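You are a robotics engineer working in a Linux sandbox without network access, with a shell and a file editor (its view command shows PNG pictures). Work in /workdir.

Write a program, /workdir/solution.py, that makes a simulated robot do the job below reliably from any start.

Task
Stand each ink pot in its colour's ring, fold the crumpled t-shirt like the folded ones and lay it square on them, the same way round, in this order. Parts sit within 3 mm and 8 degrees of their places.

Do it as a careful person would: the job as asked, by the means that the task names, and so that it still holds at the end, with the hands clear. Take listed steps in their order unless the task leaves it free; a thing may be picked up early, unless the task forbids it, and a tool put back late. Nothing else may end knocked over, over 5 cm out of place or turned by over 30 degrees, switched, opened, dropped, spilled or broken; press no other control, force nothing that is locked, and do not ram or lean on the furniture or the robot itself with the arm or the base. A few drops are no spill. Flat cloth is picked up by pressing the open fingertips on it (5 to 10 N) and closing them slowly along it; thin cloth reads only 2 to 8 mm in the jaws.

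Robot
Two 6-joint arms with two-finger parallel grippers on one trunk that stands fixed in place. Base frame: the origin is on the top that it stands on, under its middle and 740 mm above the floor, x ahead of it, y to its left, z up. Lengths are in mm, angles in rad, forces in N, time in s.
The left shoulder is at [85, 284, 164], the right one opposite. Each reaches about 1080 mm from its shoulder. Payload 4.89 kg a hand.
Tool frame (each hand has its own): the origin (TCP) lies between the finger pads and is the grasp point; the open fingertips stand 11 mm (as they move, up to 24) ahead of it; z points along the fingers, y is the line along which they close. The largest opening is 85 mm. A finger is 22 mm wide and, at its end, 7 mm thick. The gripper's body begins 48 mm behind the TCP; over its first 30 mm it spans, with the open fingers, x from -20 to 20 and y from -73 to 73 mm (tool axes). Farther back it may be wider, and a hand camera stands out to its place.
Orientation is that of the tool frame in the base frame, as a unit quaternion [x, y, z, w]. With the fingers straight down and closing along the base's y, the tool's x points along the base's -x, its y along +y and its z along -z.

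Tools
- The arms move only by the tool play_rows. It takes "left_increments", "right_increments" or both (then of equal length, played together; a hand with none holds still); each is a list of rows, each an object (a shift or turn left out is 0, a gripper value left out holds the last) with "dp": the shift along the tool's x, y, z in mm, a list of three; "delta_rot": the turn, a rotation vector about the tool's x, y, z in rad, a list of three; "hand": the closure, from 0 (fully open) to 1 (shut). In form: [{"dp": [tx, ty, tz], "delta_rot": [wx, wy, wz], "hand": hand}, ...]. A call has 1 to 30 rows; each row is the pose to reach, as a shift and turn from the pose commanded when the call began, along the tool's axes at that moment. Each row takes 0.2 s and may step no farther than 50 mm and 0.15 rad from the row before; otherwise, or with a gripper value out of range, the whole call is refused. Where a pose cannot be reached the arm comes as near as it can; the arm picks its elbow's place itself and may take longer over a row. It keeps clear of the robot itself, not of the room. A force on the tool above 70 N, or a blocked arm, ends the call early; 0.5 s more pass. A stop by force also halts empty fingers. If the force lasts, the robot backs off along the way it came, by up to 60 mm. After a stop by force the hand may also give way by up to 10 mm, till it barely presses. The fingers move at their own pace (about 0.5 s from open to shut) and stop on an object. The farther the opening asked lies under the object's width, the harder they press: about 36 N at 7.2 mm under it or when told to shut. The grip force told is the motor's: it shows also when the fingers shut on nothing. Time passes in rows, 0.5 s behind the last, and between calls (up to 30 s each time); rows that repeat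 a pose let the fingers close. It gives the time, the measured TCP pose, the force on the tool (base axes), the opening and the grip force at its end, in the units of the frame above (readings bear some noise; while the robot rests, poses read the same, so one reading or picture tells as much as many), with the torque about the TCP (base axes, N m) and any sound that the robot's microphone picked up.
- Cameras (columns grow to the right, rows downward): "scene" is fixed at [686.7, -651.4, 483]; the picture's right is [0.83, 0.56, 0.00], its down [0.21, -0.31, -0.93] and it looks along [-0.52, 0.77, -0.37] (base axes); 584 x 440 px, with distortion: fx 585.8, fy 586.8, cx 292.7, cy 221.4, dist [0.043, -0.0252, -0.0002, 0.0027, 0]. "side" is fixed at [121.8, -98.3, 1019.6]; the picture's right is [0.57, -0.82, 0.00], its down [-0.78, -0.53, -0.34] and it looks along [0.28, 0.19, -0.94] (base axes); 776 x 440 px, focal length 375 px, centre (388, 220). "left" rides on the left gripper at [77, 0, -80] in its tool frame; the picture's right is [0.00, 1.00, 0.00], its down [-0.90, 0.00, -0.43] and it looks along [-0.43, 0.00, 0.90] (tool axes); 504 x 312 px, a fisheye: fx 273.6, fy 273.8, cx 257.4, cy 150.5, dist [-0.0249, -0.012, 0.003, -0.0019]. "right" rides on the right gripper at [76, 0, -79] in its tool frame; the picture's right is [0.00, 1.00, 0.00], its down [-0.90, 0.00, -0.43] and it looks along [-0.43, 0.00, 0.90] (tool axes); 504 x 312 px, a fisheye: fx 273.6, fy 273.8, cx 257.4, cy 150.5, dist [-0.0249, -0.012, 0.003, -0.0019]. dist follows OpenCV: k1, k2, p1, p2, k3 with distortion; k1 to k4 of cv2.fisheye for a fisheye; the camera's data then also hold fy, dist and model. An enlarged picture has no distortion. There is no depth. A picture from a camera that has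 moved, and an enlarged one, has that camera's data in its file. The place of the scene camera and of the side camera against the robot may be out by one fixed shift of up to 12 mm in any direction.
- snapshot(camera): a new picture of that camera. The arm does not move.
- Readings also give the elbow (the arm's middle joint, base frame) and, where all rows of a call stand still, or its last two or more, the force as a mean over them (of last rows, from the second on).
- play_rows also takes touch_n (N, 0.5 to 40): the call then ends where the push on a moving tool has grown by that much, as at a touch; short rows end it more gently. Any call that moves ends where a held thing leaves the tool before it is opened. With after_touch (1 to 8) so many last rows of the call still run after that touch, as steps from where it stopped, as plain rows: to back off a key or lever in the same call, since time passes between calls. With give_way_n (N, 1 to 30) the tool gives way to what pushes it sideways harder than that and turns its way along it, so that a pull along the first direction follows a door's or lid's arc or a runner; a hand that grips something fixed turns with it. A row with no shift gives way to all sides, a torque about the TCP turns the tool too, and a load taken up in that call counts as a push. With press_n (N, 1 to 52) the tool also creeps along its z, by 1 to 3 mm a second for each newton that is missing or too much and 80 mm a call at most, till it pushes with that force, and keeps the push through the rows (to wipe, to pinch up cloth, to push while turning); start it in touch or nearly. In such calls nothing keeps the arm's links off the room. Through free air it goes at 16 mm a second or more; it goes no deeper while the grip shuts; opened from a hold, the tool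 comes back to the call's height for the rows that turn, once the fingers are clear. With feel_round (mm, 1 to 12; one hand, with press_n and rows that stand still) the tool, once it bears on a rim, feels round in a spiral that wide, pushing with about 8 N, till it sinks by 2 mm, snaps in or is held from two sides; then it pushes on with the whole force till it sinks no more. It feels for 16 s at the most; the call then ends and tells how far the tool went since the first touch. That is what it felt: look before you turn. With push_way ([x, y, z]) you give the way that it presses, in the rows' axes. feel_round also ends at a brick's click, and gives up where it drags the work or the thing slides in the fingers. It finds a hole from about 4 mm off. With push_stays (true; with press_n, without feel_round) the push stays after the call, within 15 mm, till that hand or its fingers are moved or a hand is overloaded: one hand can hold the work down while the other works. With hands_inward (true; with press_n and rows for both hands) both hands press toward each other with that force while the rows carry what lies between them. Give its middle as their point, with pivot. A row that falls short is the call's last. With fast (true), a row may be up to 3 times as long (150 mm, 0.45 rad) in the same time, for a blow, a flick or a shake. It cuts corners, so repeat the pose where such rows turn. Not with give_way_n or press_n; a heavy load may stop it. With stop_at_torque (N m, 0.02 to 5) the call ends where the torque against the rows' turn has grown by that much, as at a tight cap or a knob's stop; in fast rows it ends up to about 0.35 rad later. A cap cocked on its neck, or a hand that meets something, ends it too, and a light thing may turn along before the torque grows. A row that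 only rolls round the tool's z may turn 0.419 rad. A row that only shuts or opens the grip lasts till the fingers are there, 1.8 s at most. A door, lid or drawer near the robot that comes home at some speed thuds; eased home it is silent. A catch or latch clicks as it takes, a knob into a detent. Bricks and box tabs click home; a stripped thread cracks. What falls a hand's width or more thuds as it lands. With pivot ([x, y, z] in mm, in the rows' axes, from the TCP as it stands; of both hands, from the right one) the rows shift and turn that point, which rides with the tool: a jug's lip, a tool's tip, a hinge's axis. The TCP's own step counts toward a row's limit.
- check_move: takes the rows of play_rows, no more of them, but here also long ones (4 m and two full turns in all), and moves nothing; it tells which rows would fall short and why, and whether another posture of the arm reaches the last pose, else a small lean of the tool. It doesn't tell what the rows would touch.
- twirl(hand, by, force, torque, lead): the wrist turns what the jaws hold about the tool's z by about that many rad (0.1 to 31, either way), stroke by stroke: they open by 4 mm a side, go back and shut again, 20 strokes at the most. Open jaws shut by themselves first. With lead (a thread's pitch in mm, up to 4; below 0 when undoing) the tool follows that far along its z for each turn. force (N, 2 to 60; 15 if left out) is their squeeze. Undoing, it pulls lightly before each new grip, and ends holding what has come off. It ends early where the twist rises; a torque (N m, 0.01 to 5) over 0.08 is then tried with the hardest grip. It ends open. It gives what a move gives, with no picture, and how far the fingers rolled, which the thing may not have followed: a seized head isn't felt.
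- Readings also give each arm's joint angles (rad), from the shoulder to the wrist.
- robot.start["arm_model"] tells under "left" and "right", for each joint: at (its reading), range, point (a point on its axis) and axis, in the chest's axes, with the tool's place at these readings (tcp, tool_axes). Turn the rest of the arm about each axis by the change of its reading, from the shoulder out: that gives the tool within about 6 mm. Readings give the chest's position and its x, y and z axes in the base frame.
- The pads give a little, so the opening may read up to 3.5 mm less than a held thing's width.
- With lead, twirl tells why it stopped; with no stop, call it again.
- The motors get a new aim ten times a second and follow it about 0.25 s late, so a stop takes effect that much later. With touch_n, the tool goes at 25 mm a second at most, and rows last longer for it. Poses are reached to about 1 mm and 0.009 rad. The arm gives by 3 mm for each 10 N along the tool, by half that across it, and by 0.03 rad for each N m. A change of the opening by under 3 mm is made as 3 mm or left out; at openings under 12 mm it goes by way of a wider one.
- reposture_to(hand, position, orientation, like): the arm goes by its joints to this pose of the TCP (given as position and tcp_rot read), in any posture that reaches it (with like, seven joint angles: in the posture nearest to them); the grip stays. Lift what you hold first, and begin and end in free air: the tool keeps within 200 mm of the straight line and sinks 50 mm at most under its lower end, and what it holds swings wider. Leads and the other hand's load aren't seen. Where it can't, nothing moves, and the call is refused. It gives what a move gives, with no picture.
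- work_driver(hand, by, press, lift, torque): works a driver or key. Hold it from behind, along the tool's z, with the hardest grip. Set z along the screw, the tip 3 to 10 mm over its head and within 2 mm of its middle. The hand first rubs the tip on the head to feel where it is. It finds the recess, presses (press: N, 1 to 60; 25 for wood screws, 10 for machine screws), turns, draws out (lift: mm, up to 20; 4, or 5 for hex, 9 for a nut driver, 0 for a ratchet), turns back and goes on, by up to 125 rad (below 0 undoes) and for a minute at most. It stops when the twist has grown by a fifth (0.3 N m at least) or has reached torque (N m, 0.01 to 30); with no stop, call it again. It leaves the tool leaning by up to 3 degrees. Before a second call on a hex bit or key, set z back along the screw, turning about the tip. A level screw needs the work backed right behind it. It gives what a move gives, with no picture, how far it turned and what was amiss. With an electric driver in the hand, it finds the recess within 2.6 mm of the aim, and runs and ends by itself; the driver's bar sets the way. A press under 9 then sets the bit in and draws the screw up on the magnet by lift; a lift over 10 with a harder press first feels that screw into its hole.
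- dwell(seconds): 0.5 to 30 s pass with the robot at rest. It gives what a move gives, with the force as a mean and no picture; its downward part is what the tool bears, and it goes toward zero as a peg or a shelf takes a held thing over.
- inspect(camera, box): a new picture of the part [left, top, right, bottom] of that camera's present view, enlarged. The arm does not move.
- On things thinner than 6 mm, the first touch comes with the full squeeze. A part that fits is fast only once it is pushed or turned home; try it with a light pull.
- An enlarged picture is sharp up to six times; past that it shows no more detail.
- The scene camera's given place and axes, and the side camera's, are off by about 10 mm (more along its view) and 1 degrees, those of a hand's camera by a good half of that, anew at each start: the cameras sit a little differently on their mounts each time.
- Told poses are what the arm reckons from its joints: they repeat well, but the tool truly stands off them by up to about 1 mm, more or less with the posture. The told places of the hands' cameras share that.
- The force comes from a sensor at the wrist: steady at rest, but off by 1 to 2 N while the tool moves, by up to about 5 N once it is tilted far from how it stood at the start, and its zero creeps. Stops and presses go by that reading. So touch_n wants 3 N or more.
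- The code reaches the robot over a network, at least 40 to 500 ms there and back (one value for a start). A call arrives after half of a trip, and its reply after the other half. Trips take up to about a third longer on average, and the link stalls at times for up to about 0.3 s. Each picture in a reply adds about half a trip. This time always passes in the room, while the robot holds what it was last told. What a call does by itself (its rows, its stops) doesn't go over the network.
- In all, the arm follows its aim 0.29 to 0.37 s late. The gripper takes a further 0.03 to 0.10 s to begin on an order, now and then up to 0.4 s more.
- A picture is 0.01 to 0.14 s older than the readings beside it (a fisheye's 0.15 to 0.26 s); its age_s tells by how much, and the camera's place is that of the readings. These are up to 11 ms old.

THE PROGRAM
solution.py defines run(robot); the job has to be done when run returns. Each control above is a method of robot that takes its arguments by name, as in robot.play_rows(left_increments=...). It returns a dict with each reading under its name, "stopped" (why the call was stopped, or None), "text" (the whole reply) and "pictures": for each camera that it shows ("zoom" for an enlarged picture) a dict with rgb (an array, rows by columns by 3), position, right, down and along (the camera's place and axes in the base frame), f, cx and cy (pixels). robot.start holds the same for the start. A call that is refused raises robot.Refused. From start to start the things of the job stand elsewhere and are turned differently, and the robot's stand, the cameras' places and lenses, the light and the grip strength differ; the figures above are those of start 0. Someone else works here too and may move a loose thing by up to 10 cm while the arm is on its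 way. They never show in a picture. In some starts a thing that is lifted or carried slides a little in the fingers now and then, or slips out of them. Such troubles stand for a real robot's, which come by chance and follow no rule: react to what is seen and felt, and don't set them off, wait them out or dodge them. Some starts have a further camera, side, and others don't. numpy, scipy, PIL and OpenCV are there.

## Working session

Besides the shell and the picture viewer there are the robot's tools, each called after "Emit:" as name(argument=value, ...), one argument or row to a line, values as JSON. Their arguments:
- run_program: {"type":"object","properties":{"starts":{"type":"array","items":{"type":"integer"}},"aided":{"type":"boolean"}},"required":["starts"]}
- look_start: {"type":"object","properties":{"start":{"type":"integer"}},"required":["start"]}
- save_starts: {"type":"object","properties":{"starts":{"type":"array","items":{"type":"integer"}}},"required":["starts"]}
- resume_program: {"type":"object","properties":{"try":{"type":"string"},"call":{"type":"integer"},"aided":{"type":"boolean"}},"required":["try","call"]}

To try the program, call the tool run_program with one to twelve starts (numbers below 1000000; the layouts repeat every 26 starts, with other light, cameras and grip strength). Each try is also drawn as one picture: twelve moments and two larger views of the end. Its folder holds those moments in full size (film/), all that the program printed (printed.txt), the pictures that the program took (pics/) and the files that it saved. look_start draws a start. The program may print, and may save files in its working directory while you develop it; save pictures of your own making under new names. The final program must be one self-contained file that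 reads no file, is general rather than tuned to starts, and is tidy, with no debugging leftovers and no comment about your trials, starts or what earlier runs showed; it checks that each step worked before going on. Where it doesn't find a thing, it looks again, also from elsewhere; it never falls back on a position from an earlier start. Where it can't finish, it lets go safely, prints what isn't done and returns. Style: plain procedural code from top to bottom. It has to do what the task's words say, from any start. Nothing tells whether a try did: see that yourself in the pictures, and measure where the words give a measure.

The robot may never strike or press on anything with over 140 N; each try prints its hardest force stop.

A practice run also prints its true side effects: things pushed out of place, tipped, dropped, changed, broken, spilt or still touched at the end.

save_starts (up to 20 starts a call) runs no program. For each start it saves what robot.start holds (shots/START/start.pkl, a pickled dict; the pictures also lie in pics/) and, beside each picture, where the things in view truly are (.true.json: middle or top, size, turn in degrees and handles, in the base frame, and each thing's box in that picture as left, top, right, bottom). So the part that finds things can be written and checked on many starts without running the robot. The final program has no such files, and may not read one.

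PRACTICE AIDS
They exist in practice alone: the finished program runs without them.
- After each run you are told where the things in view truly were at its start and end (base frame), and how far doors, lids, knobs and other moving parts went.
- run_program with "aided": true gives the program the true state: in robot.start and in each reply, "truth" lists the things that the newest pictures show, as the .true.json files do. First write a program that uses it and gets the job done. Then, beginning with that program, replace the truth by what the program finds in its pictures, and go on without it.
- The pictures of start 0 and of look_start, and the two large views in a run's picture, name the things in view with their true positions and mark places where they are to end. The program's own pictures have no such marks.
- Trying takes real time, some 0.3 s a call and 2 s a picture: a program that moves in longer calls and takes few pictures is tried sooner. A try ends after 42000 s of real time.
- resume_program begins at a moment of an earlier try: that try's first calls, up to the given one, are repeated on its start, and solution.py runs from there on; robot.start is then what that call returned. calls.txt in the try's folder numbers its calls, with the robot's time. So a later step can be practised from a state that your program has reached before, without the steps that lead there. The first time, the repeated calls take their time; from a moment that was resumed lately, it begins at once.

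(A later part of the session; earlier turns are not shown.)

```bash
cd /workdir; ls; ls src dev; wc -l src/*; cat src/00_head.py src/10_motion.py src/20_arm.py
```

```text
__pycache__
dev
pics
queue
runs
shots
solution.py
src
src_old
start0
view
dev:
b1.py
base0.py
brief.sh
build.sh
cam0.py
devlib.py
devlib_old.py
e1.py
e2.py
e3.py
env.py
fake.py
fake_old.py
g1.py
kin.py
kin0.py
m.py
mont.py
o.py
opt1.py
plan0.py
show.sh
strip.py
t1.py
t2.py
t_mask.py
tops.py
x1.py
x2.py
x3.py
x4.py
x5.py

src:
00_head.py
10_motion.py
20_arm.py
25_plan.py
30_see.py
40_room.py
50_pots.py
    5 src/00_head.py
  131 src/10_motion.py
   84 src/20_arm.py
  179 src/25_plan.py
  191 src/30_see.py
  115 src/40_room.py
   46 src/50_pots.py
  751 total
import cv2
import numpy as np
from scipy import ndimage, optimize
from scipy.spatial.transform import Rotation


# ---------------------------------------------------------------- poses and motion

HANDS = ('left', 'right')
UP = np.array([0., 0., 1.])
OPENING = 85.                        # mm between the pads when fully open
TIP = 24.                            # shut fingertips stand this far ahead of the TCP
STATE = {}                           # the robot, its last readings, and what has been found out about the room


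class GiveUp(Exception):
    """The job cannot go on."""


def unit(v):
    v = np.asarray(v, float)
    return v / max(np.linalg.norm(v), 1e-9)


def distance(a, b):
    """Distance as seen from above."""
    return float(np.hypot(a[0] - b[0], a[1] - b[1]))


def heading(v):
    return np.degrees(np.arctan2(v[1], v[0]))


def direction(degrees):
    return np.stack([np.cos(np.radians(degrees)), np.sin(np.radians(degrees))], -1)


def wrap(degrees):
    return (degrees + 180) % 360 - 180


def at(xy, z):
    return np.array([xy[0], xy[1], z], float)


def frame(origin, angle):
    """A flat frame: u runs along the heading `angle`, v to its left."""
    return np.r_[np.asarray(origin, float)[:2], angle]


def place(F, u, v, z=0.):
    u, v, z = np.broadcast_arrays(u, v, z)
    c, s = direction(F[2])
    return np.stack([F[0] + c * u - s * v, F[1] + s * u + c * v, z], -1).astype(float)


def local(F, points):
    c, s = direction(F[2])
    return (np.asarray(points, float)[..., :2] - F[:2]) @ np.array([[c, -s], [s, c]])


def spin(axis, degrees):
    return Rotation.from_rotvec(np.radians(degrees) * unit(axis)).as_matrix()


def down(yaw, pitch=0., roll=0.):
    """Fingers down, the camera on the side opposite to `yaw`; pitch swings the fingers toward `yaw`, roll to its left."""
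    return spin(UP, yaw) @ spin([0, 1, 0], -pitch) @ spin([1, 0, 0], roll) @ np.diag([-1., 1., -1.])


def angle_between(R1, R2):
    return float(np.arccos(np.clip((np.trace(R1.T @ R2) - 1) / 2, -1, 1)))


def between(a, b, t):
    turn = Rotation.from_matrix(a[1].T @ b[1]).as_rotvec()
    return a[0] + t * (b[0] - a[0]), a[1] @ Rotation.from_rotvec(t * turn).as_matrix()


def raised(pose_, height):
    return pose_[0] + height * UP, pose_[1]


def pose(hand):
    reading = STATE['reading']
    return np.array(reading[hand + '_position'], float), Rotation.from_quat(reading[hand + '_tcp_rot']).as_matrix()


def width(hand):
    return STATE['reading'][hand + '_width']


def play(paths, openings=None, **options):
    """Play rows (hand -> poses), with the jaws going to `openings` (hand -> mm, or a list with one entry a row).
    Returns why the hands did not get to the last row, or None."""
    count = len(next(iter(paths.values())))
    for first in range(0, count, 30):
        arguments = {}
        for hand, path in paths.items():
            p0, R0 = pose(hand)
            gaps = (openings or {}).get(hand)
            rows = []
            for (p, R), gap in list(zip(path, gaps if isinstance(gaps, list) else [gaps] * count))[first:first + 30]:
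                rows.append({'dp': (R0.T @ (p - p0)).tolist(), 'delta_rot': Rotation.from_matrix(R0.T @ R).as_rotvec().tolist()})
                if gap is not None:
                    rows[-1]['hand'] = float(np.clip(1 - gap / OPENING, 0, 1))
            arguments[hand + '_increments'] = rows
        STATE['reading'] = STATE['robot'].play_rows(**arguments, **options)
        log_call(paths, first, options)  # DEV
        if STATE['reading']['stopped']:
            return STATE['reading']['stopped']
        ends = [(pose(hand), path[:first + 30][-1]) for hand, path in paths.items()]
        if 'press_n' not in options and any(np.linalg.norm(a[0] - b[0]) > 10 or angle_between(a[1], b[1]) > 0.08 for a, b in ends):
            return 'the arm fell short'
    return None


def rows_through(routes, starts, step=48., turn=0.145):
    """Rows through waypoints (hand -> equally many poses), the hands in time with each other. step: mm a row, or one value a waypoint."""
    paths, now = {hand: [] for hand in routes}, dict(starts)
    for k, length in enumerate(np.broadcast_to(step, len(next(iter(routes.values()))))):
        count = int(np.ceil(max(max(np.linalg.norm(route[k][0] - now[hand][0]) / length, angle_between(now[hand][1], route[k][1]) / turn, 1)
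                                for hand, route in routes.items())))
        for hand, route in routes.items():
            paths[hand] += [between(now[hand], route[k], (i + 1) / count) for i in range(count)]
            now[hand] = route[k]
    return paths


def move(routes, step=48., openings=None, **options):
    starts = {hand: pose(hand) for hand in routes}
    return play(rows_through(routes, starts, step, 0.43 if options.get('fast') else 0.145), openings, **options)


def jaws(hands, opening):
    return move({hand: [pose(hand)] for hand in hands}, openings={hand: opening for hand in hands})


# ---------------------------------------------------------------- the arms' shape, and room for it

FOOT = {'left': np.array([60., 420., 164.]), 'right': np.array([60., -420., 164.])}     # where an arm's first two axes meet
UPPER_ARM, FOREARM, WRIST_SIDE, WRIST, TOOL = 425., 392., 133.5, 100., 242.
HAND_BALLS = np.array([[0, 0, -195, 46], [0, 0, -150, 40], [0, 0, -110, 36], [0, 25, -65, 29], [0, -25, -65, 29],
                       [83, 0, -92, 20], [-55, 0, -115, 20], [0, 0, -15, 20]], float)      # x, y, z, radius in tool axes
TRUNK_BALLS = np.array([[0, 0, 25, 55], [0, 0, 75, 48], [25, 0, 118, 40], [-80, 0, 118, 40]]
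                       + [[-15 - 0.17 * (z - 130), 0, z, 32] for z in range(150, 900, 50)], float)
ARM_RADII = np.r_[76, 68, 72, 72, 62, 62, [52] * 4, [46] * 4, [50] * 3, 52, HAND_BALLS[:, 3]]


def arm_balls(hand, p, R):
    """Balls (x, y, z, radius) that cover the arm with its tool at each of these poses, and the room left in its joints (mm)."""
    p, R = np.reshape(p, (-1, 3)), np.reshape(R, (-1, 3, 3))
    base = FOOT[hand] + 0 * p
    side = -1. if hand == 'left' else 1.
    wrist = p - TOOL * R[:, :, 2]
    x, y, _ = (wrist - base).T
    radius = np.hypot(x, y)
    swing = np.arctan2(y, x) - side * np.arcsin(WRIST_SIDE / np.maximum(radius, WRIST_SIDE + 1))
    out = np.c_[np.cos(swing), np.sin(swing), 0 * swing]
    across = side * np.cross(UP, out)
    link = side * np.cross(R[:, :, 2], across)
    bend = np.linalg.norm(link, axis=1)
    link /= np.maximum(bend, 1e-6)[:, None]
    forearm_end = wrist - WRIST_SIDE * across - WRIST * link
    h, v = ((forearm_end - base) * out).sum(1), (forearm_end - base)[:, 2]
    span = np.hypot(h, v)
    lift = np.arctan2(v, h) + np.arccos(np.clip((UPPER_ARM ** 2 + span ** 2 - FOREARM ** 2) / (2 * UPPER_ARM * span), -1, 1))
    upper = UPPER_ARM * (np.cos(lift)[:, None] * out + np.sin(lift)[:, None] * UP)
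    roll = np.arctan2((R[:, :, 1] * link).sum(1), -(R[:, :, 0] * link).sum(1))
    room = np.min([3 * (UPPER_ARM + FOREARM - 2 - span), span - 150, radius - WRIST_SIDE - 40,
                   300 * (2.95 - abs(roll)), 300 * (bend - 0.3)], axis=0)
    elbow, shoulder = base + upper, base + 138 * across
    centres = [base - 100 * UP, base, shoulder, elbow + 140 * across, elbow + 65 * across, elbow]
    centres += [shoulder + t * upper for t in (0.2, 0.4, 0.6, 0.8)]
    centres += [elbow + t * (forearm_end - elbow) for t in (0.2, 0.4, 0.6, 0.8)]
    centres += [forearm_end + t * across for t in (-10, 65, WRIST_SIDE)] + [wrist]
    centres += [p + R @ ball[:3] for ball in HAND_BALLS]
    return np.dstack([np.stack(centres, 1), np.tile(ARM_RADII, (len(p), 1))]), room


def gap_between(a, b):
    """Least gap between two sets of balls, over any leading axes."""
    a, b = a.astype(np.float32), b.astype(np.float32)
    square = (a[..., :3] ** 2).sum(-1)[..., :, None] + (b[..., :3] ** 2).sum(-1)[..., None, :] - 2 * a[..., :3] @ np.swapaxes(b[..., :3], -1, -2)
    return (np.sqrt(np.maximum(square, 0)) - a[..., :, None, 3] - b[..., None, :, 3]).min((-1, -2))


def outside(points, F, half):
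    """How far points lie outside the rectangle with these half sides, as seen from above."""
    return np.linalg.norm(np.maximum(abs(local(F, points)) - half, 0), axis=-1)


def arm_room(hand, p, R):
    """The arm's balls at each pose, and its least room there: in its joints, to the table, walls, trunk, itself and what stands about."""
    balls, room = arm_balls(hand, p, R)
    moving = balls[:, 2:]
    rooms = [room, (moving[:, :-1, 2] - moving[:, :-1, 3]).min(1) + 5, gap_between(balls[:, 15:], balls[:, [0, 1, 2, 6, 7, 8, 9]]),
             gap_between(moving, TRUNK_BALLS)]
    rooms += [(limit - moving[..., :2] @ normal - moving[..., 3]).min(1) for normal, limit in STATE['walls']]
    rooms += [(np.hypot(outside(moving, F, half), np.maximum(moving[..., 2] - top, 0)) - moving[..., 3]).min(1) + 5 for F, half, top in STATE['blocks']]
    return balls, np.min(rooms, axis=0)


def clearance(hand, *poses):
    return float(arm_room(hand, [p for p, _ in poses], [R for _, R in poses])[1].min())


def room_along(paths):
    """Least room while the hands play these rows together; a hand without rows stands still."""
    arms = {hand: arm_room(hand, *zip(*paths.get(hand, [pose(hand)]))) for hand in HANDS}
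    return float(min(gap_between(arms['left'][0], arms['right'][0]).min(), *(arms[hand][1].min() for hand in paths)))


def other_hand(hand):
    return 'right' if hand == 'left' else 'left'


def outward(hand, p):
    """Heading from the arm's foot to p."""
    return heading(np.asarray(p)[:2] - FOOT[hand][:2])
```

```bash
cd /workdir; cat src/25_plan.py src/30_see.py
```

```text
# ---------------------------------------------------------------- paths that leave room

ROOM = 24.                           # mm of clearance that counts as ample
TIGHT = 4.                           # and the least that will do


def tilt_to(z):
    """The shortest turn from fingers-down to fingers along z."""
    return spin(np.cross(-UP, z), np.degrees(np.arccos(np.clip(-z[2], -1, 1))))


def swing_of(hand, wrist):
    """Heading of the arm's plane, and the wrist's bearing and distance from the arm's foot."""
    bearing, radius = outward(hand, wrist), max(distance(wrist, FOOT[hand]), WRIST_SIDE + 1)
    return bearing + (1 if hand == 'left' else -1) * np.degrees(np.arcsin(WRIST_SIDE / radius)), bearing, radius


def arc(hand, a, b):
    """Closely spaced poses from a to b that go round the arm's foot and never wind the wrist through its stop."""
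    ends = []
    for p, R in (a, b):
        swing, bearing, radius = swing_of(hand, p - TOOL * R[:, 2])
        ends.append(np.r_[bearing, radius, p[2], wrap(heading(-(tilt_to(R[:, 2]).T @ R)[:, 0]) - swing), R[:, 2]])
    poses = []
    for t in np.linspace(0, 1, 17)[1:-1]:
        bearing, radius, z, twist, *along = ends[0] + t * (ends[1] - ends[0])
        wrist, along = at(FOOT[hand][:2] + radius * direction(bearing), 0), unit(along)
        poses.append((at(wrist + TOOL * along, z), tilt_to(along) @ down(swing_of(hand, wrist)[0] + twist)))
    return poses + [b]


def spaced(poses, count=None):
    """Rows along a chain of poses, as few as the row limits allow or `count` of them."""
    cost = [max(np.linalg.norm(b[0] - a[0]) / 47, angle_between(a[1], b[1]) / 0.14, 1e-6) for a, b in zip(poses, poses[1:])]
    marks = np.r_[0, np.cumsum(cost)]
    rows = []
    for mark in np.linspace(0, marks[-1], (count or int(np.ceil(marks[-1]))) + 1)[1:]:
        k = min(np.searchsorted(marks, mark, 'right'), len(cost)) - 1
        rows.append(between(poses[k], poses[k + 1], (mark - marks[k]) / cost[k]))
    return rows


def chain_to(hand, start, goal, floor):
    """Poses from start to goal: straight up to `floor`, across, and straight down."""
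    up, over = [(at(p, max(p[2], floor)), R) for p, R in (start, goal)]
    return [start, up] + arc(hand, up, over) + [goal]


def rest_pose(hand):
    """Out of the way, on the arm's own side."""
    rests = [(at(FOOT[hand][:2] + 480 * direction(bearing), 260), down(bearing)) for bearing in np.arange(40, -40, -10) * (1 if hand == 'left' else -1)]
    return rests[np.argmax(np.minimum(arm_room(hand, *zip(*rests))[1], 2 * ROOM))]


def room_alone(hand, p, R):
    """The arm's least room at each pose while the other arm rests."""
    balls, room = arm_room(hand, p, R)
    return np.minimum(room, gap_between(balls, arm_balls(other_hand(hand), *rest_pose(other_hand(hand)))[0]))


def orders_of_travel(goals, floor):
    """Ways to reach the goals, the plainest first. Each is a list of stages: the goals of that stage, and the height to keep."""
    for height in (floor, floor + 120):
        yield [(goals, height)]
        for first in HANDS if len(goals) == 2 else ():
            yield [({hand: goals[hand]}, height) for hand in (first, other_hand(first))]
    for height in (floor, floor + 150):
        for first in HANDS:
            second = other_hand(first)
            yield [({hand: goal}, height) for hand, goal in ((first, rest_pose(first)), (second, goals.get(second)), (first, goals.get(first))) if goal]
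        yield [({hand: rest_pose(hand) for hand in HANDS}, height), (goals, height)]


def plan_travel(goals, floor, wanted):
    best = -1e9, None
    for stages in orders_of_travel(goals, floor):
        where, paths = {hand: pose(hand) for hand in HANDS}, {hand: [] for hand in HANDS}
        for targets, height in stages:
            chains = {hand: chain_to(hand, where[hand], goal, height) for hand, goal in targets.items()}
            count = max(len(spaced(chain)) for chain in chains.values())
            for hand in HANDS:
                paths[hand] += spaced(chains[hand], count) if hand in chains else [where[hand]] * count
            where.update(targets)
        paths = {hand: paths[hand] for hand in HANDS if any(hand in targets for targets, _ in stages)}
        room = room_along(paths)
        if room > best[0] + 3:
            best = room, paths
        if room >= min(wanted, room_along({hand: path[:1] + path[-1:] for hand, path in paths.items()}) - 3):
            break
    log('   travel room', best[0])  # DEV
    return best[1]


def travel(goals, floor=120., openings=None):
    """Bring the hands to their goals (hand -> pose) through free air. Returns None, or why the call was stopped."""
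    for attempt in range(3):
        paths = plan_travel(goals, floor + 40 * attempt, ROOM * (1 + attempt))
        count = len(next(iter(paths.values())))
        late = {hand: [None] * min(2, count - 1) + [gap] * count for hand, gap in (openings or {}).items()}
        why = play(paths, late)
        if why is None or STATE['reading']['stopped']:
            return why
        if attempt == 1:
            play(plan_travel({hand: rest_pose(hand) for hand in HANDS}, floor, ROOM))
    raise GiveUp('the arms cannot get where they have to')


def travel_alone(hand, goal, floor=120., opening=None):
    """One hand goes to its goal while the other makes way."""
    return travel({hand: goal, other_hand(hand): rest_pose(other_hand(hand))}, floor, None if opening is None else {hand: opening})


def tip_pose(tip, R):
    """The pose at which the lowest edge of the shut fingertips is as high as `tip`, and their middle is over it."""
    return np.asarray(tip, float) - TIP * R[..., 2] + UP * 11 * abs(R[..., 2, :1]), R


TILTS = np.array([(pitch, roll) for roll in (0, 15, -15, 30, -30, 45, -45) for pitch in (0, 10, -10, 20, -20, 32, -32, 45, -45, 58, -58)])
TILTED = np.array([down(0, *tilt) for tilt in TILTS])


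def crowding(room):
    return np.maximum(ROOM - room, 0) ** 2 / 4


def leanings(hand, track, turn, keep):
    """For each waypoint the likeliest tilts of this hand: their costs, numbers, positions, rotations and arm balls."""
    frames = []
    for n, (x, y, z, closing) in enumerate(track):
        # On the table both fingertips must touch, and near it an opening finger must not dig in.
        count = 11 if n == 0 else 55 if n == len(track) - 1 or z < 20 else len(TILTS)
        p, R = tip_pose([x, y, z], spin(UP, closing + turn) @ TILTED[:count])
        balls, room = arm_room(hand, p, R)
        cost = np.hypot(*TILTS[:count].T) ** 2 / (50 if n == 0 else 150 if n == len(track) - 1 else 600) + crowding(room)
        best = np.argsort(cost)[:keep]
        if room.max() < -15:
            return None
        frames.append((cost[best], best, p[best], R[best], balls[best]))
    return frames


def lean_together(first, second):
    """The smoothest run of tilts for both hands that keeps the arms apart: its cost, and each hand's poses."""
    totals = []
    for n, (a, b) in enumerate(zip(first, second)):
        total = a[0][:, None] + b[0][None] + crowding(gap_between(a[4][:, None, 2:], b[4][None, :, 2:]))
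        if n:
            total = total + ((totals[-1][:, None] + change(first, n)[:, :, None]).min(0)[:, :, None] + change(second, n)).min(1)
        totals.append(total)
    picks = [np.unravel_index(totals[-1].argmin(), totals[-1].shape)]
    for n in range(len(totals) - 1, 0, -1):
        before = totals[n - 1] + change(first, n)[:, picks[0][0], None] + change(second, n)[None, :, picks[0][1]]
        picks.insert(0, np.unravel_index(before.argmin(), before.shape))
    return totals[-1].min(), [[(f[2][pick[k]], f[3][pick[k]]) for f, pick in zip(frames, picks)] for k, frames in enumerate((first, second))]


def change(frames, n):
    """Cost of going from each tilt at the waypoint before n to each tilt at n."""
    length = np.linalg.norm(frames[n][2].mean(0) - frames[n - 1][2].mean(0))
    return ((TILTS[frames[n - 1][1]][:, None] - TILTS[frames[n][1]][None]) ** 2).sum(2) / (30 + length)


def plan_grips(tracks, keep=24, limit=1e9):
    """Which hand follows which of two tracks, and how it leans on the way. A track's waypoints are x, y, z of the fingertips and the
    heading along which the fingers close; the first is where they pinch. Returns a cost and hand -> poses, or None."""
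    best = limit, None
    for hands in (HANDS, HANDS[::-1]):
        options = []
        for hand, track in zip(hands, tracks):
            options.append([frames for frames in (leanings(hand, track, turn, keep) for turn in (90, -90)) if frames] if all(options) else [])
        for first in options[0]:
            for second in options[1]:
                if sum(f[0][0] for f in first + second) < best[0]:
                    cost, poses = lean_together(first, second)
                    if cost < best[0]:
                        best = cost, dict(zip(hands, poses))
    return best


# ---------------------------------------------------------------- pictures

def project(picture, points):
    """Pixels (column, row) at which these points show."""
    d = np.asarray(points, float) - picture['position']
    x, y, z = d @ picture['right'], d @ picture['down'], d @ picture['along']
    if picture.get('model') == 'fisheye':
        k, r = picture['dist'], np.hypot(x, y) + 1e-9
        t = np.minimum(np.arctan2(r, z), 1.35)
        scale = t * (1 + k[0] * t ** 2 + k[1] * t ** 4 + k[2] * t ** 6 + k[3] * t ** 8) / r
    else:
        scale = 1 / np.maximum(z, 1.)
    return np.stack([picture['cx'] + picture['f'] * x * scale, picture['cy'] + picture.get('fy', picture['f']) * y * scale], -1)


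def rays(picture, pixels):
    pixels = np.asarray(pixels, float)
    x = (pixels[..., 0] - picture['cx']) / picture['f']
    y = (pixels[..., 1] - picture['cy']) / picture.get('fy', picture['f'])
    z = np.ones_like(x)
    if picture.get('model') == 'fisheye':
        k, r = picture['dist'], np.hypot(x, y) + 1e-9
        t = r
        for _ in range(8):
            t = r / (1 + k[0] * t ** 2 + k[1] * t ** 4 + k[2] * t ** 6 + k[3] * t ** 8)
        x, y, z = x * np.sin(t) / r, y * np.sin(t) / r, np.cos(t)
    d = x[..., None] * picture['right'] + y[..., None] * picture['down'] + z[..., None] * picture['along']
    return d / np.linalg.norm(d, axis=-1, keepdims=True)


def on_plane(picture, pixels, z):
    d = rays(picture, pixels)
    return picture['position'] + d * (z - picture['position'][2]) / np.minimum(d[..., 2:], -1e-3)


def mounted(picture, mount):
    """The picture with its camera where it truly sits: `mount` is its shift (mm) and turn (degrees) in the tool's axes."""
    R, told = picture['tool'][1], picture['told']
    turn = R @ Rotation.from_rotvec(np.radians(mount[3:])).as_matrix() @ R.T
    return dict(picture, position=told[0] + R @ mount[:3], right=turn @ told[1], down=turn @ told[2], along=turn @ told[3])


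def take(hand, box=None):
    """A picture of that hand's camera (enlarged, with a box), with a mask of what the robot leaves clear in it."""
    robot = STATE['robot']
    reply = robot.snapshot(camera=hand) if box is None else robot.inspect(camera=hand, box=box)
    STATE['reading'] = {**STATE['reading'], **reply}
    picture = reply['pictures'][hand if box is None else 'zoom']
    told = [np.array(picture[key], float) for key in ('position', 'right', 'down', 'along')]
    picture = mounted(dict(picture, told=told, tool=pose(hand), hand=hand), STATE['mount'][hand])
    picture['clear'] = finger_mask(picture, width(hand)) & arm_mask(picture)
    note_picture(picture, reply)  # DEV
    return picture


def arm_mask(picture):
    height, breadth = picture['rgb'].shape[:2]
    d = rays(picture, np.dstack(np.meshgrid(np.arange(1, breadth, 3), np.arange(1, height, 3))))
    balls = np.vstack([TRUNK_BALLS] + [arm_balls(hand, *pose(hand))[0][0, :14 if hand == picture['hand'] else None] for hand in HANDS])
    toward = balls[:, :3] - picture['position']
    hidden = (d @ toward.T > np.sqrt(np.maximum((toward ** 2).sum(1) - (balls[:, 3] + 15) ** 2, 0))).any(2)
    return cv2.resize((~hidden).astype(np.uint8), (breadth, height), interpolation=cv2.INTER_NEAREST)


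def finger_mask(picture, opening):
    p, R = picture['tool']
    half, tip = opening / 2, TIP - 13 * (opening / OPENING) ** 2
    clear = np.ones(picture['rgb'].shape[:2], np.uint8)
    for side in (1, -1):
        corners = [(x, side * y, z) for x in (-14, 14) for y, z in ((half - 3, tip + 3), (half + 13, tip + 3), (half + 26, -28), (half - 3, -28))]
        links = [(x, side * y, z) for x in (-22, 22) for y, z in ((half + 30, tip - 38), (half - 5, tip - 42), (0, -55), (0, -85), (80, -85))]
        for part in (corners, links):
            pixels = np.clip(project(picture, p + np.array(part) @ R.T), -5000, 5000)
            cv2.fillConvexPoly(clear, cv2.convexHull(pixels.astype(np.int32)), 0)
    return clear


def viewpoint(hand, target, yaw, height, lead=0.):
    """A pose whose camera sees `target` from this far, from as straight above as the arm allows, and what it costs.
    The picture's lower edge is toward `yaw`; the target shows `lead` degrees above its middle."""
    slants = np.array([0, 10, -10, 20, -20, 30, 40, 50, 60])
    sights = np.array([at(np.sin(slant) * direction(outward(hand, target)), -np.cos(slant)) for slant in np.radians(slants)])
    R = np.array([tilt_to(sight) for sight in sights]) @ down(yaw, lead - 25.5)
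    p = at(target, 0) - height * sights - R @ [77., 0., -80.]
    cost = abs(slants) + crowding(room_alone(hand, p, R) - 10)
    return cost.min(), (p[cost.argmin()], R[cost.argmin()])


def plan_view(picture, F, us, vs, z):
    """The picture laid onto the level z (rows along u, columns along v), and where it holds anything."""
    pixels = project(picture, place(F, us[:, None], vs[None], z)).astype(np.float32)
    rgb = cv2.remap(picture['rgb'], pixels[..., 0], pixels[..., 1], cv2.INTER_LINEAR).astype(np.float32)
    return rgb, cv2.remap(picture['clear'], pixels[..., 0], pixels[..., 1], cv2.INTER_NEAREST) > 0


def tints(rgb, blur=1.):
    """Log ratios of red and of blue to green, and the log brightness."""
    logs = np.log(cv2.GaussianBlur(np.asarray(rgb, np.float32), (0, 0), blur) + 6)
    return np.dstack([logs[..., 0] - logs[..., 1], logs[..., 2] - logs[..., 1]]), logs.mean(2)


def commonest(tint):
    counts, a, b = np.histogram2d(tint[:, 0], tint[:, 1], 100, [[-1, 1], [-1, 1]])
    i, j = np.unravel_index(ndimage.gaussian_filter(counts, 1.5).argmax(), counts.shape)
    return np.array([a[i], b[j]]) + 0.01


def disc(radius):
    return cv2.getStructuringElement(cv2.MORPH_ELLIPSE, (2 * int(radius) + 1,) * 2)


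def opened(mask, radius):
    return cv2.morphologyEx(mask.astype(np.uint8), cv2.MORPH_OPEN, disc(radius)) > 0


def closed(mask, radius):
    return cv2.morphologyEx(mask.astype(np.uint8), cv2.MORPH_CLOSE, disc(radius)) > 0


def bare_mask(tint, seen):
    """Where the green top shows."""
    green = -tint.mean(2)
    likely = seen & (tint[..., 0] < 0.05) & (green > 0.06)
    usual = np.median(green[likely]) if likely.any() else 1.
    return seen & (tint[..., 0] < 0.08) & (green > usual / 2) & (green < usual + 0.16)


def cloth_mask(rgb, seen, step):
    """Pale cloth on the green top; doubtful pixels go to the side that no sharp edge parts them from. step: mm a pixel."""
    tint, light = tints(rgb, max(1.5 / step, 0.6))
    green = seen & (tint[..., 0] < -0.12) & (light > 3)
    if not green.any():
        return green
    table, floor = commonest(tint[green]), np.median(light[green])
    pale = seen & (np.linalg.norm(tint - table, axis=2) > 0.14) & (np.abs(tint - [0.04, -0.07]).max(2) < 0.16) & (light > floor - 0.1)
    if not pale.any():
        return pale
    cloth = np.median(tint[pale], 0)
    along = (tint - table) @ (cloth - table) / np.sum((cloth - table) ** 2)
    apart = np.linalg.norm(tint - cloth, axis=2)
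    marks = np.zeros(seen.shape, np.int32)
    marks[opened((along < 0.4) & (np.linalg.norm(tint - table, axis=2) < apart), 4 / step) | opened(apart > 0.25, 11 / step)
          | opened(light < floor - 0.7, 5 / step) | ~seen] = 1
    marks[opened(seen & (along > 0.85) & (apart < 0.12) & (light > floor - 0.25), 4 / step)] = 2
    flooded = cv2.watershed((255 * np.sqrt(cv2.GaussianBlur(rgb, (0, 0), max(1 / step, 0.5)) / 255)).astype(np.uint8), marks)
    mask = (flooded == 2) | ((flooded < 0) & (along > 0.6) & seen)
    return opened(ndimage.binary_fill_holes(closed(mask, 3 / step)), 4 / step)


def fit_round(picture, guess, circles, reach):
    """Where an upright round thing stands, from the colour steps along its outline. circles: (radius, z) of its top rim and,
    for a cylinder, of its foot. Looks within `reach` of the guess. Returns the place and the share of the outline that agrees."""
    top, step = circles[0][1], 0.5
    offsets = np.arange(-60 - reach, 60 + reach, step)
    rgb, seen = plan_view(picture, frame(guess, 0), offsets, offsets, top)
    image = np.sqrt(cv2.GaussianBlur(rgb, (0, 0), 1.2))
    normals = direction(np.arange(0, 360, 6))
    eye = picture['position']

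    def outline(middle):
        rims = np.array([eye[:2] + (middle + radius * normals - eye[:2]) * (eye[2] - top) / (eye[2] - z) for radius, z in circles])
        return rims[(rims * normals).sum(2).argmax(0), np.arange(len(normals))]

    def steps(points, apart):
        cells = [((points + side * apart * normals - guess[:2] - offsets[0]) / step).astype(np.float32) for side in (1, -1)]
        a, b = [cv2.remap(image, c[..., 1], c[..., 0], cv2.INTER_LINEAR) for c in cells]
        return np.linalg.norm(a - b, axis=-1) * np.minimum(*[cv2.remap(seen.astype(np.uint8), c[..., 1], c[..., 0], cv2.INTER_NEAREST) for c in cells])

    shifts = place(BASE, *np.meshgrid(*[np.arange(-reach, reach + 0.1, 1.)] * 2))[..., :2].reshape(-1, 2)
    middle = guess[:2] + shifts[np.minimum(steps(outline(guess[:2]) + shifts[:, None], 2.3), 4.).mean(1).argmax()]
    out = np.arange(-3, 3.01, 0.25)
    for _ in range(3):
        profile = steps(outline(middle) + out[:, None, None] * normals, 1.)
        peak = np.maximum(profile - 0.7 * profile.max(0), 0) + 1e-9
        edge, weight = out @ peak / peak.sum(0), np.clip(profile.max(0) - 0.4, 0, 1)
        fit = optimize.least_squares(lambda q: np.r_[weight * (normals @ q[:2] + q[2] - edge), 0.3 * q], np.zeros(3), loss='cauchy', f_scale=0.4).x
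        middle = middle + fit[:2]
    log('   round', middle, 'grow', fit[2] * 10, 'share', 100 * np.mean((abs(edge - fit[2]) < 1) & (weight > 0.3)))  # DEV
    return middle, np.mean((abs(edge - fit[2]) < 1) & (weight > 0.3))


def colour_at(picture, points):
    """The middling colour at these points as log ratios and log brightness, or None where they are hidden."""
    pixels = project(picture, points).astype(np.float32)[None]
    seen = cv2.remap(picture['clear'], pixels[..., 0], pixels[..., 1], cv2.INTER_NEAREST)[0] > 0
    if seen.mean() < 0.4:
        return None
    logs = np.log(np.median(cv2.remap(picture['rgb'], pixels[..., 0], pixels[..., 1], cv2.INTER_LINEAR)[0][seen], 0) + 6.)
    return np.array([logs[0] - logs[1], logs[2] - logs[1], logs.mean()])
```

```bash
cd /workdir; cat src/40_room.py src/50_pots.py; cat dev/devlib.py; cat dev/build.sh dev/env.py
```

```text
# ---------------------------------------------------------------- the table and what is on it

BASE = frame((0, 0), 0)
CELL = 4.
MAP_X, MAP_Y = np.arange(-400, 1400, CELL), np.arange(-1000, 1200, CELL)
MAP = place(BASE, MAP_X[:, None], MAP_Y[None])[..., :2]
RACK_HALF = np.array([140., 32.])
SILL = 70.                           # kept clear of a wall behind the arms, for what may stick out of it


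def overview(pictures):
    """A map from several pictures: where the bare top shows, what was seen at all, and how much redder than blue it is."""
    bare, warmth, nearest = np.zeros(MAP.shape[:2], bool), np.zeros(MAP.shape[:2]), np.full(MAP.shape[:2], 1000.)
    for picture in pictures:
        rgb, seen = plan_view(picture, BASE, MAP_X, MAP_Y, 5.)
        tint, _ = tints(rgb, 0.8)
        away = np.linalg.norm(MAP - picture['position'][:2], axis=2)
        better = ndimage.binary_erosion(seen, iterations=3) & (away < nearest)
        bare[better], warmth[better], nearest[better] = bare_mask(tint, seen)[better], (tint[..., 0] - tint[..., 1])[better], away[better]
    return bare, nearest < 1000, warmth


def find_edges(bare, seen, warmth):
    """The top's straight edges as (outward normal, distance from the origin), and those of them at which a wall rises."""
    labels, count = ndimage.label(opened(bare, 3))
    top = np.isin(labels, 1 + np.nonzero(np.bincount(labels.ravel())[1:] * CELL ** 2 > 250 ** 2)[0])
    if not top.any():
        return [], []
    outer = MAP[top & ~ndimage.binary_erosion(top)]
    rim = MAP[top & ndimage.binary_dilation(seen & ~top) & ndimage.binary_erosion(seen, iterations=5)]
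    normals = direction(np.arange(0, 360, 0.5))
    limits = np.percentile(outer @ normals.T, 99, axis=0)
    support = (abs(rim @ normals.T - limits) < 10).sum(0).reshape(4, -1)
    best = support.sum(0).argmax()
    edges, walls = [], []
    for k in np.nonzero(support[:, best] * CELL > 200)[0] * support.shape[1] + best:
        along = rim @ normals[k]
        edges.append((normals[k], np.median(along[abs(along - limits[k]) < 14])))
        beyond = seen & (abs(MAP @ normals[k] - edges[-1][1] - 90) < 60)
        if not beyond.any() or np.median(warmth[beyond]) < 0.35:
            walls.append((normals[k], edges[-1][1] - SILL * (normals[k][0] < -0.3)))
    return edges, walls


def on_table(points):
    """How far these points are inside the top's edges."""
    points = np.asarray(points)[..., :2]
    return np.min([limit - points @ normal for normal, limit in STATE['edges']] + [np.full(points.shape[:-1], 1000.)], axis=0)


def find_rack(things, bare):
    """The frame of the long block that has bare top along both of its sides."""
    offsets = place(BASE, *np.meshgrid(*[np.arange(-44, 45) * CELL] * 2, indexing='ij'))
    best = 0.45, None
    for angle in range(0, 180, 4):
        q = local(frame((0, 0), angle), offsets)
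        parts = [(things, (abs(q) < RACK_HALF - 6).all(2))] + [(bare, (abs(q - [0, side * 52]) < [RACK_HALF[0], 8]).all(2)) for side in (1, -1)]
        shares = np.array([cv2.filter2D(mask.astype(np.float32), -1, (part / part.sum()).astype(np.float32)) for mask, part in parts])
        score = shares[0] * np.minimum(shares[1:].min(0) + 0.2, 1)
        if score.max() > best[0]:
            best = score.max(), frame(MAP.reshape(-1, 2)[score.argmax()], angle)
    log('rack', best)  # DEV
    return best[1]


def find_garments(things, seen):
    """The large patches on the top, the squarest first: middle, and whether all of it was in view."""
    labels, count = ndimage.label(opened(things, 6))
    patches = []
    for k in range(1, count + 1):
        points = MAP[labels == k]
        if len(points) * CELL ** 2 > 110 ** 2:
            border = ndimage.binary_dilation(labels == k, iterations=3) & (labels != k)
            fill = len(points) * CELL ** 2 / np.prod(np.add(cv2.minAreaRect(points.astype(np.float32))[1], CELL))
            patches.append((-fill, *points.mean(0), seen[border].mean() > 0.9, len(points) * CELL ** 2 / 100))
    log('patches', patches)  # DEV
    return [(np.array([x, y]), whole) for _, x, y, whole, _ in sorted(patches)]


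def read_overview(pictures):
    """Note the edges and walls; returns the rack's frame and the garments."""
    bare, seen, warmth = overview(pictures)
    STATE['edges'], walls = find_edges(bare, seen, warmth)
    STATE['walls'] = STATE['walls'][:1] + walls
    things = seen & ~bare & (on_table(MAP) > 12)
    rack = find_rack(ndimage.binary_fill_holes(closed(things, 3)), bare)
    if rack is not None:
        things &= outside(MAP, rack, RACK_HALF) > 15
    return rack, find_garments(things, seen)


def survey():
    """Look the top over, from further places while something is missing. Returns the pictures, the rack, the heap and the pile."""
    tag('survey')  # DEV
    views = {hand: viewpoint(hand, target, 0, 590)[1] for hand, target in (('left', (370, 400)), ('right', (340, -180)))}
    travel(views)
    pictures = [take(hand) for hand in HANDS]
    further = [(800, 550), (650, 50), (250, 650), (350, -550)]
    for attempt in range(6):
        rack, garments = read_overview(pictures)
        log('edges', [(heading(n), d) for n, d in STATE['edges']], 'walls', [(heading(n), d) for n, d in STATE['walls']])  # DEV
        if rack is not None and len(garments) == 2 and all(whole for _, whole in garments):
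            return pictures, rack, garments[1][0], garments[0][0]
        cut = [middle for middle, whole in garments if not whole and attempt < 2]
        target = cut[0] if cut else further.pop(0) if further else None
        if target is None:
            break
        hand = min(HANDS, key=lambda hand: distance(target, FOOT[hand]))
        cost, view = viewpoint(hand, target, outward(hand, target), 560, 8)
        if cost < 100:
            travel_alone(hand, view)
            pictures.append(take(hand))
    raise GiveUp('the rack, the t-shirt or the pile was not found')


# ---------------------------------------------------------------- the rack and the ink pots

RINGS, PITCH, RING, RACK_TOP = 5, 54., 24., 19.
POT_TOP, CAP, POT_RADIUS, SEAT = 49., 15.3, 16., 5.       # SEAT: how much higher a pot stands in its ring


def ring_places(rack):
    return place(rack, PITCH * (np.arange(RINGS) - (RINGS - 1) / 2), 0)[:, :2]


def find_rings(picture, rack, reach):
    """Ring number -> middle, for the rings that show well near where they are thought to be."""
    fits = [fit_round(picture, ring, [(RING, RACK_TOP)], reach) for ring in ring_places(rack)]
    return {k: middle for k, (middle, share) in enumerate(fits) if share > 0.6}


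def rack_through(rings, rack):
    """The rack's frame that best fits these rings; one ring only shifts it."""
    found, expected = np.array(list(rings.values())), ring_places(rack)[list(rings)]
    turn = 0. if len(rings) < 2 else wrap(heading(np.polyfit(list(rings), found, 1)[0]) - rack[2])
    return frame(found.mean(0) + spin(UP, turn)[:2, :2] @ (rack[:2] - expected.mean(0)), rack[2] + turn)


def calibrate(hand, sights):
    """Find how the hand's camera sits on its mount from pictures of the rings: sights are (picture, ring number -> middle).
    Returns the rings and the usual miss in mm."""
    seen = [(picture, list(rings), project(picture, [at(middle, RACK_TOP) for middle in rings.values()])) for picture, rings in sights if rings]
    known = sorted({k for _, numbers, _ in seen for k in numbers})

    def spots(mount):
        return [{k: spot for k, spot in zip(numbers, on_plane(mounted(picture, mount), pixels, RACK_TOP)[:, :2])} for picture, numbers, pixels in seen]

    def middles(views):
        return {k: np.mean([view[k] for view in views if k in view], 0) for k in known}

    def misses(mount):
        views = spots(mount)
        mean = middles(views)
        return np.concatenate([view[k] - mean[k] for view in views for k in view] + [0.4 * mount / [5, 5, 5, 0.6, 0.6, 0.6]])

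    fit = optimize.least_squares(misses, STATE['mount'][hand], loss='soft_l1', f_scale=0.7)
    log('mount', hand, fit.x[:3], fit.x[3:] * 10, 'rms x10', 10 * np.std(fit.fun[:-6]), [len(numbers) for _, numbers, _ in seen])  # DEV
    STATE['mount'][hand] = fit.x
    return middles(spots(fit.x)), np.std(fit.fun[:-6])

import os, time, pickle, json, threading
START = int(os.getcwd().split('start')[-1].split('_')[0]) if 'start' in os.getcwd() else 0
T0 = time.time()
def fmt(x):
    if isinstance(x, dict): return {k: fmt(v) for k, v in x.items()}
    if isinstance(x, (list, tuple)): return [fmt(v) for v in x]
    return np.round(np.asarray(x, float), 1).tolist() if isinstance(x, (np.ndarray, np.floating, float)) else x
def log(*a):
    with open('log.txt', 'a') as f: print(*[fmt(x) for x in a], file=f)
def _bark():
    log('WATCHDOG'); os._exit(3)
_dog = threading.Timer(float(os.environ.get('DOG', 4500)), _bark); _dog.daemon = True; _dog.start()
def log_call(paths, first, options):
    r = STATE['reading']; STATE['ncall'] = STATE.get('ncall', 0) + 1
    err = {h: np.linalg.norm(pose(h)[0]-paths[h][:first+30][-1][0]) for h in paths}
    log(f"  #{STATE['ncall']} t={r['time_s']} real={time.time()-T0:.0f} rows={len(next(iter(paths.values())))}", options or '',
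        *[f"{h[0]}:{np.round(pose(h)[0]).astype(int).tolist()} e={err[h]:.0f} F={np.round(r[h+'_force'],1).tolist()} w={width(h)}" for h in paths], (r['stopped'] or '')[:80], r.get('sound') or '')
    if max(err.values()) > 10 and not options.get('press_n') and not options.get('touch_n'):
        log('  TEXT', r['text'][:200].replace('\n', ' | '), '...', r['text'][-400:].replace('\n', ' | '))
        pickle.dump((paths, {k: v for k, v in r.items() if k != 'pictures'}), open(f"short{STATE['ncall']}.pkl", 'wb'))
def note_truth(r):
    for t in r.get('truth') or []: STATE.setdefault('truth', {})[t['name']] = t
def note_picture(p, reply):
    STATE['ncall'] = STATE.get('ncall', 0) + 1; note_truth(reply)
    os.makedirs('my', exist_ok=True); STATE['nkeep'] = STATE.get('nkeep', 0) + 1
    n = f"my/{STATE['nkeep']:03d}_{STATE.get('tag', 'pic')}"
    cv2.imwrite(n + '.png', p['rgb'][:, :, ::-1])
    pickle.dump((p, {k: v for k, v in STATE['reading'].items() if k not in ('pictures', 'arm_model')}, dict(STATE.get('truth', {}))), open(n + '.pkl', 'wb'))
    log('  pic', n, 'call', STATE['ncall'])
def tag(t): STATE['tag'] = t
def true_shirt(tag=''):
    t = STATE.get('truth', {}).get('crumpled cream t-shirt')
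    if t: log(tag, 'TRUTH', {k: np.round(v).astype(int).tolist() if isinstance(v, list) else v for k, v in t.items() if k not in ('name', 'box', 'corners')})
def true_at(name):
    t = STATE.get('truth', {}).get(name)
    return None if t is None else np.array(t['centre'])
def dev_scene(t='mid', cam='scene'):
    r = STATE['robot'].snapshot(camera=cam); note_truth(r); STATE['ncall'] += 1
    os.makedirs('my', exist_ok=True); STATE['nkeep'] = STATE.get('nkeep', 0) + 1
    cv2.imwrite(f"my/{STATE['nkeep']:03d}_{t}.png", r['pictures'][cam]['rgb'][:, :, ::-1])
RACK_AT = {0:(377,-175,0),1:(285,-36,45),2:(532,211,45),3:(327,-325,0),5:(327,-225,0),9:(214,-107,45),11:(532,211,45),12:(567,246,45),14:(567,246,45),15:(532,211,45),16:(567,246,45),21:(532,211,45),22:(277,-175,0),23:(377,-275,0),24:(327,-225,0),25:(327,-225,0)}
def table_frame(s=None):
    x, y, a = RACK_AT.get((START if s is None else s) % 26, RACK_AT[0])
    return frame(place(frame((x, y), -a), -377, 175), -a)
def true_room(s=None):
    T = table_frame(s); U, V = direction(T[2]), direction(T[2] + 90)
    STATE['walls'] = [(np.array([-1., 0]), 165.), (-U, -U @ place(T, -165, 0)[:2]), (V, V @ place(T, 0, 825)[:2])]
    return T
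def variant():
    for f in ([] if 'V' in os.environ else sorted(os.listdir('/workdir/queue'))):
        try: os.rename('/workdir/queue/' + f, 'variant_' + f)
        except OSError: continue
        log('VARIANT', f, time.strftime('%H:%M:%S')); return f
    return os.environ.get('V', 'A')
#!/bin/bash
# build.sh extra files...
cd /workdir; cat src/[0-9]*.py dev/devlib.py "$@" > solution.py; python3 -m py_compile solution.py && echo built; date
"exec this: loads src + devlib into the caller's globals, logs to stdout"
import os,sys,glob,pickle
os.makedirs('/tmp/e_start0',exist_ok=True); os.chdir('/tmp/e_start0')
for f in sorted(glob.glob('/workdir/src/[0-9]*.py'))+['/workdir/dev/devlib.py']: exec(compile(open(f).read(),f,'exec'))
sys.path.insert(0,'/workdir/dev'); from mont import mont
def log(*a):
    if not os.environ.get('QUIET'): print(*[fmt(x) for x in a])
def fresh(s):
    global START; START=s
    STATE.clear(); st=pickle.load(open(f'/workdir/shots/{s%26}/start.pkl','rb'))
    STATE.update(reading=st, walls=[], blocks=[], mount={h: np.zeros(6) for h in HANDS}); return true_room(s)
def pics(pattern):
    return [pickle.load(open(f,'rb'))+(f,) for f in sorted(glob.glob('/workdir/runs/'+pattern))]
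def show(ims,cols,labs=None,name='a'): mont([np.clip(i,0,255).astype(np.uint8) for i in ims],cols,f'/workdir/view/{name}.png',labs or ['']*len(ims))
np.set_printoptions(precision=1,suppress=True,linewidth=170)
```

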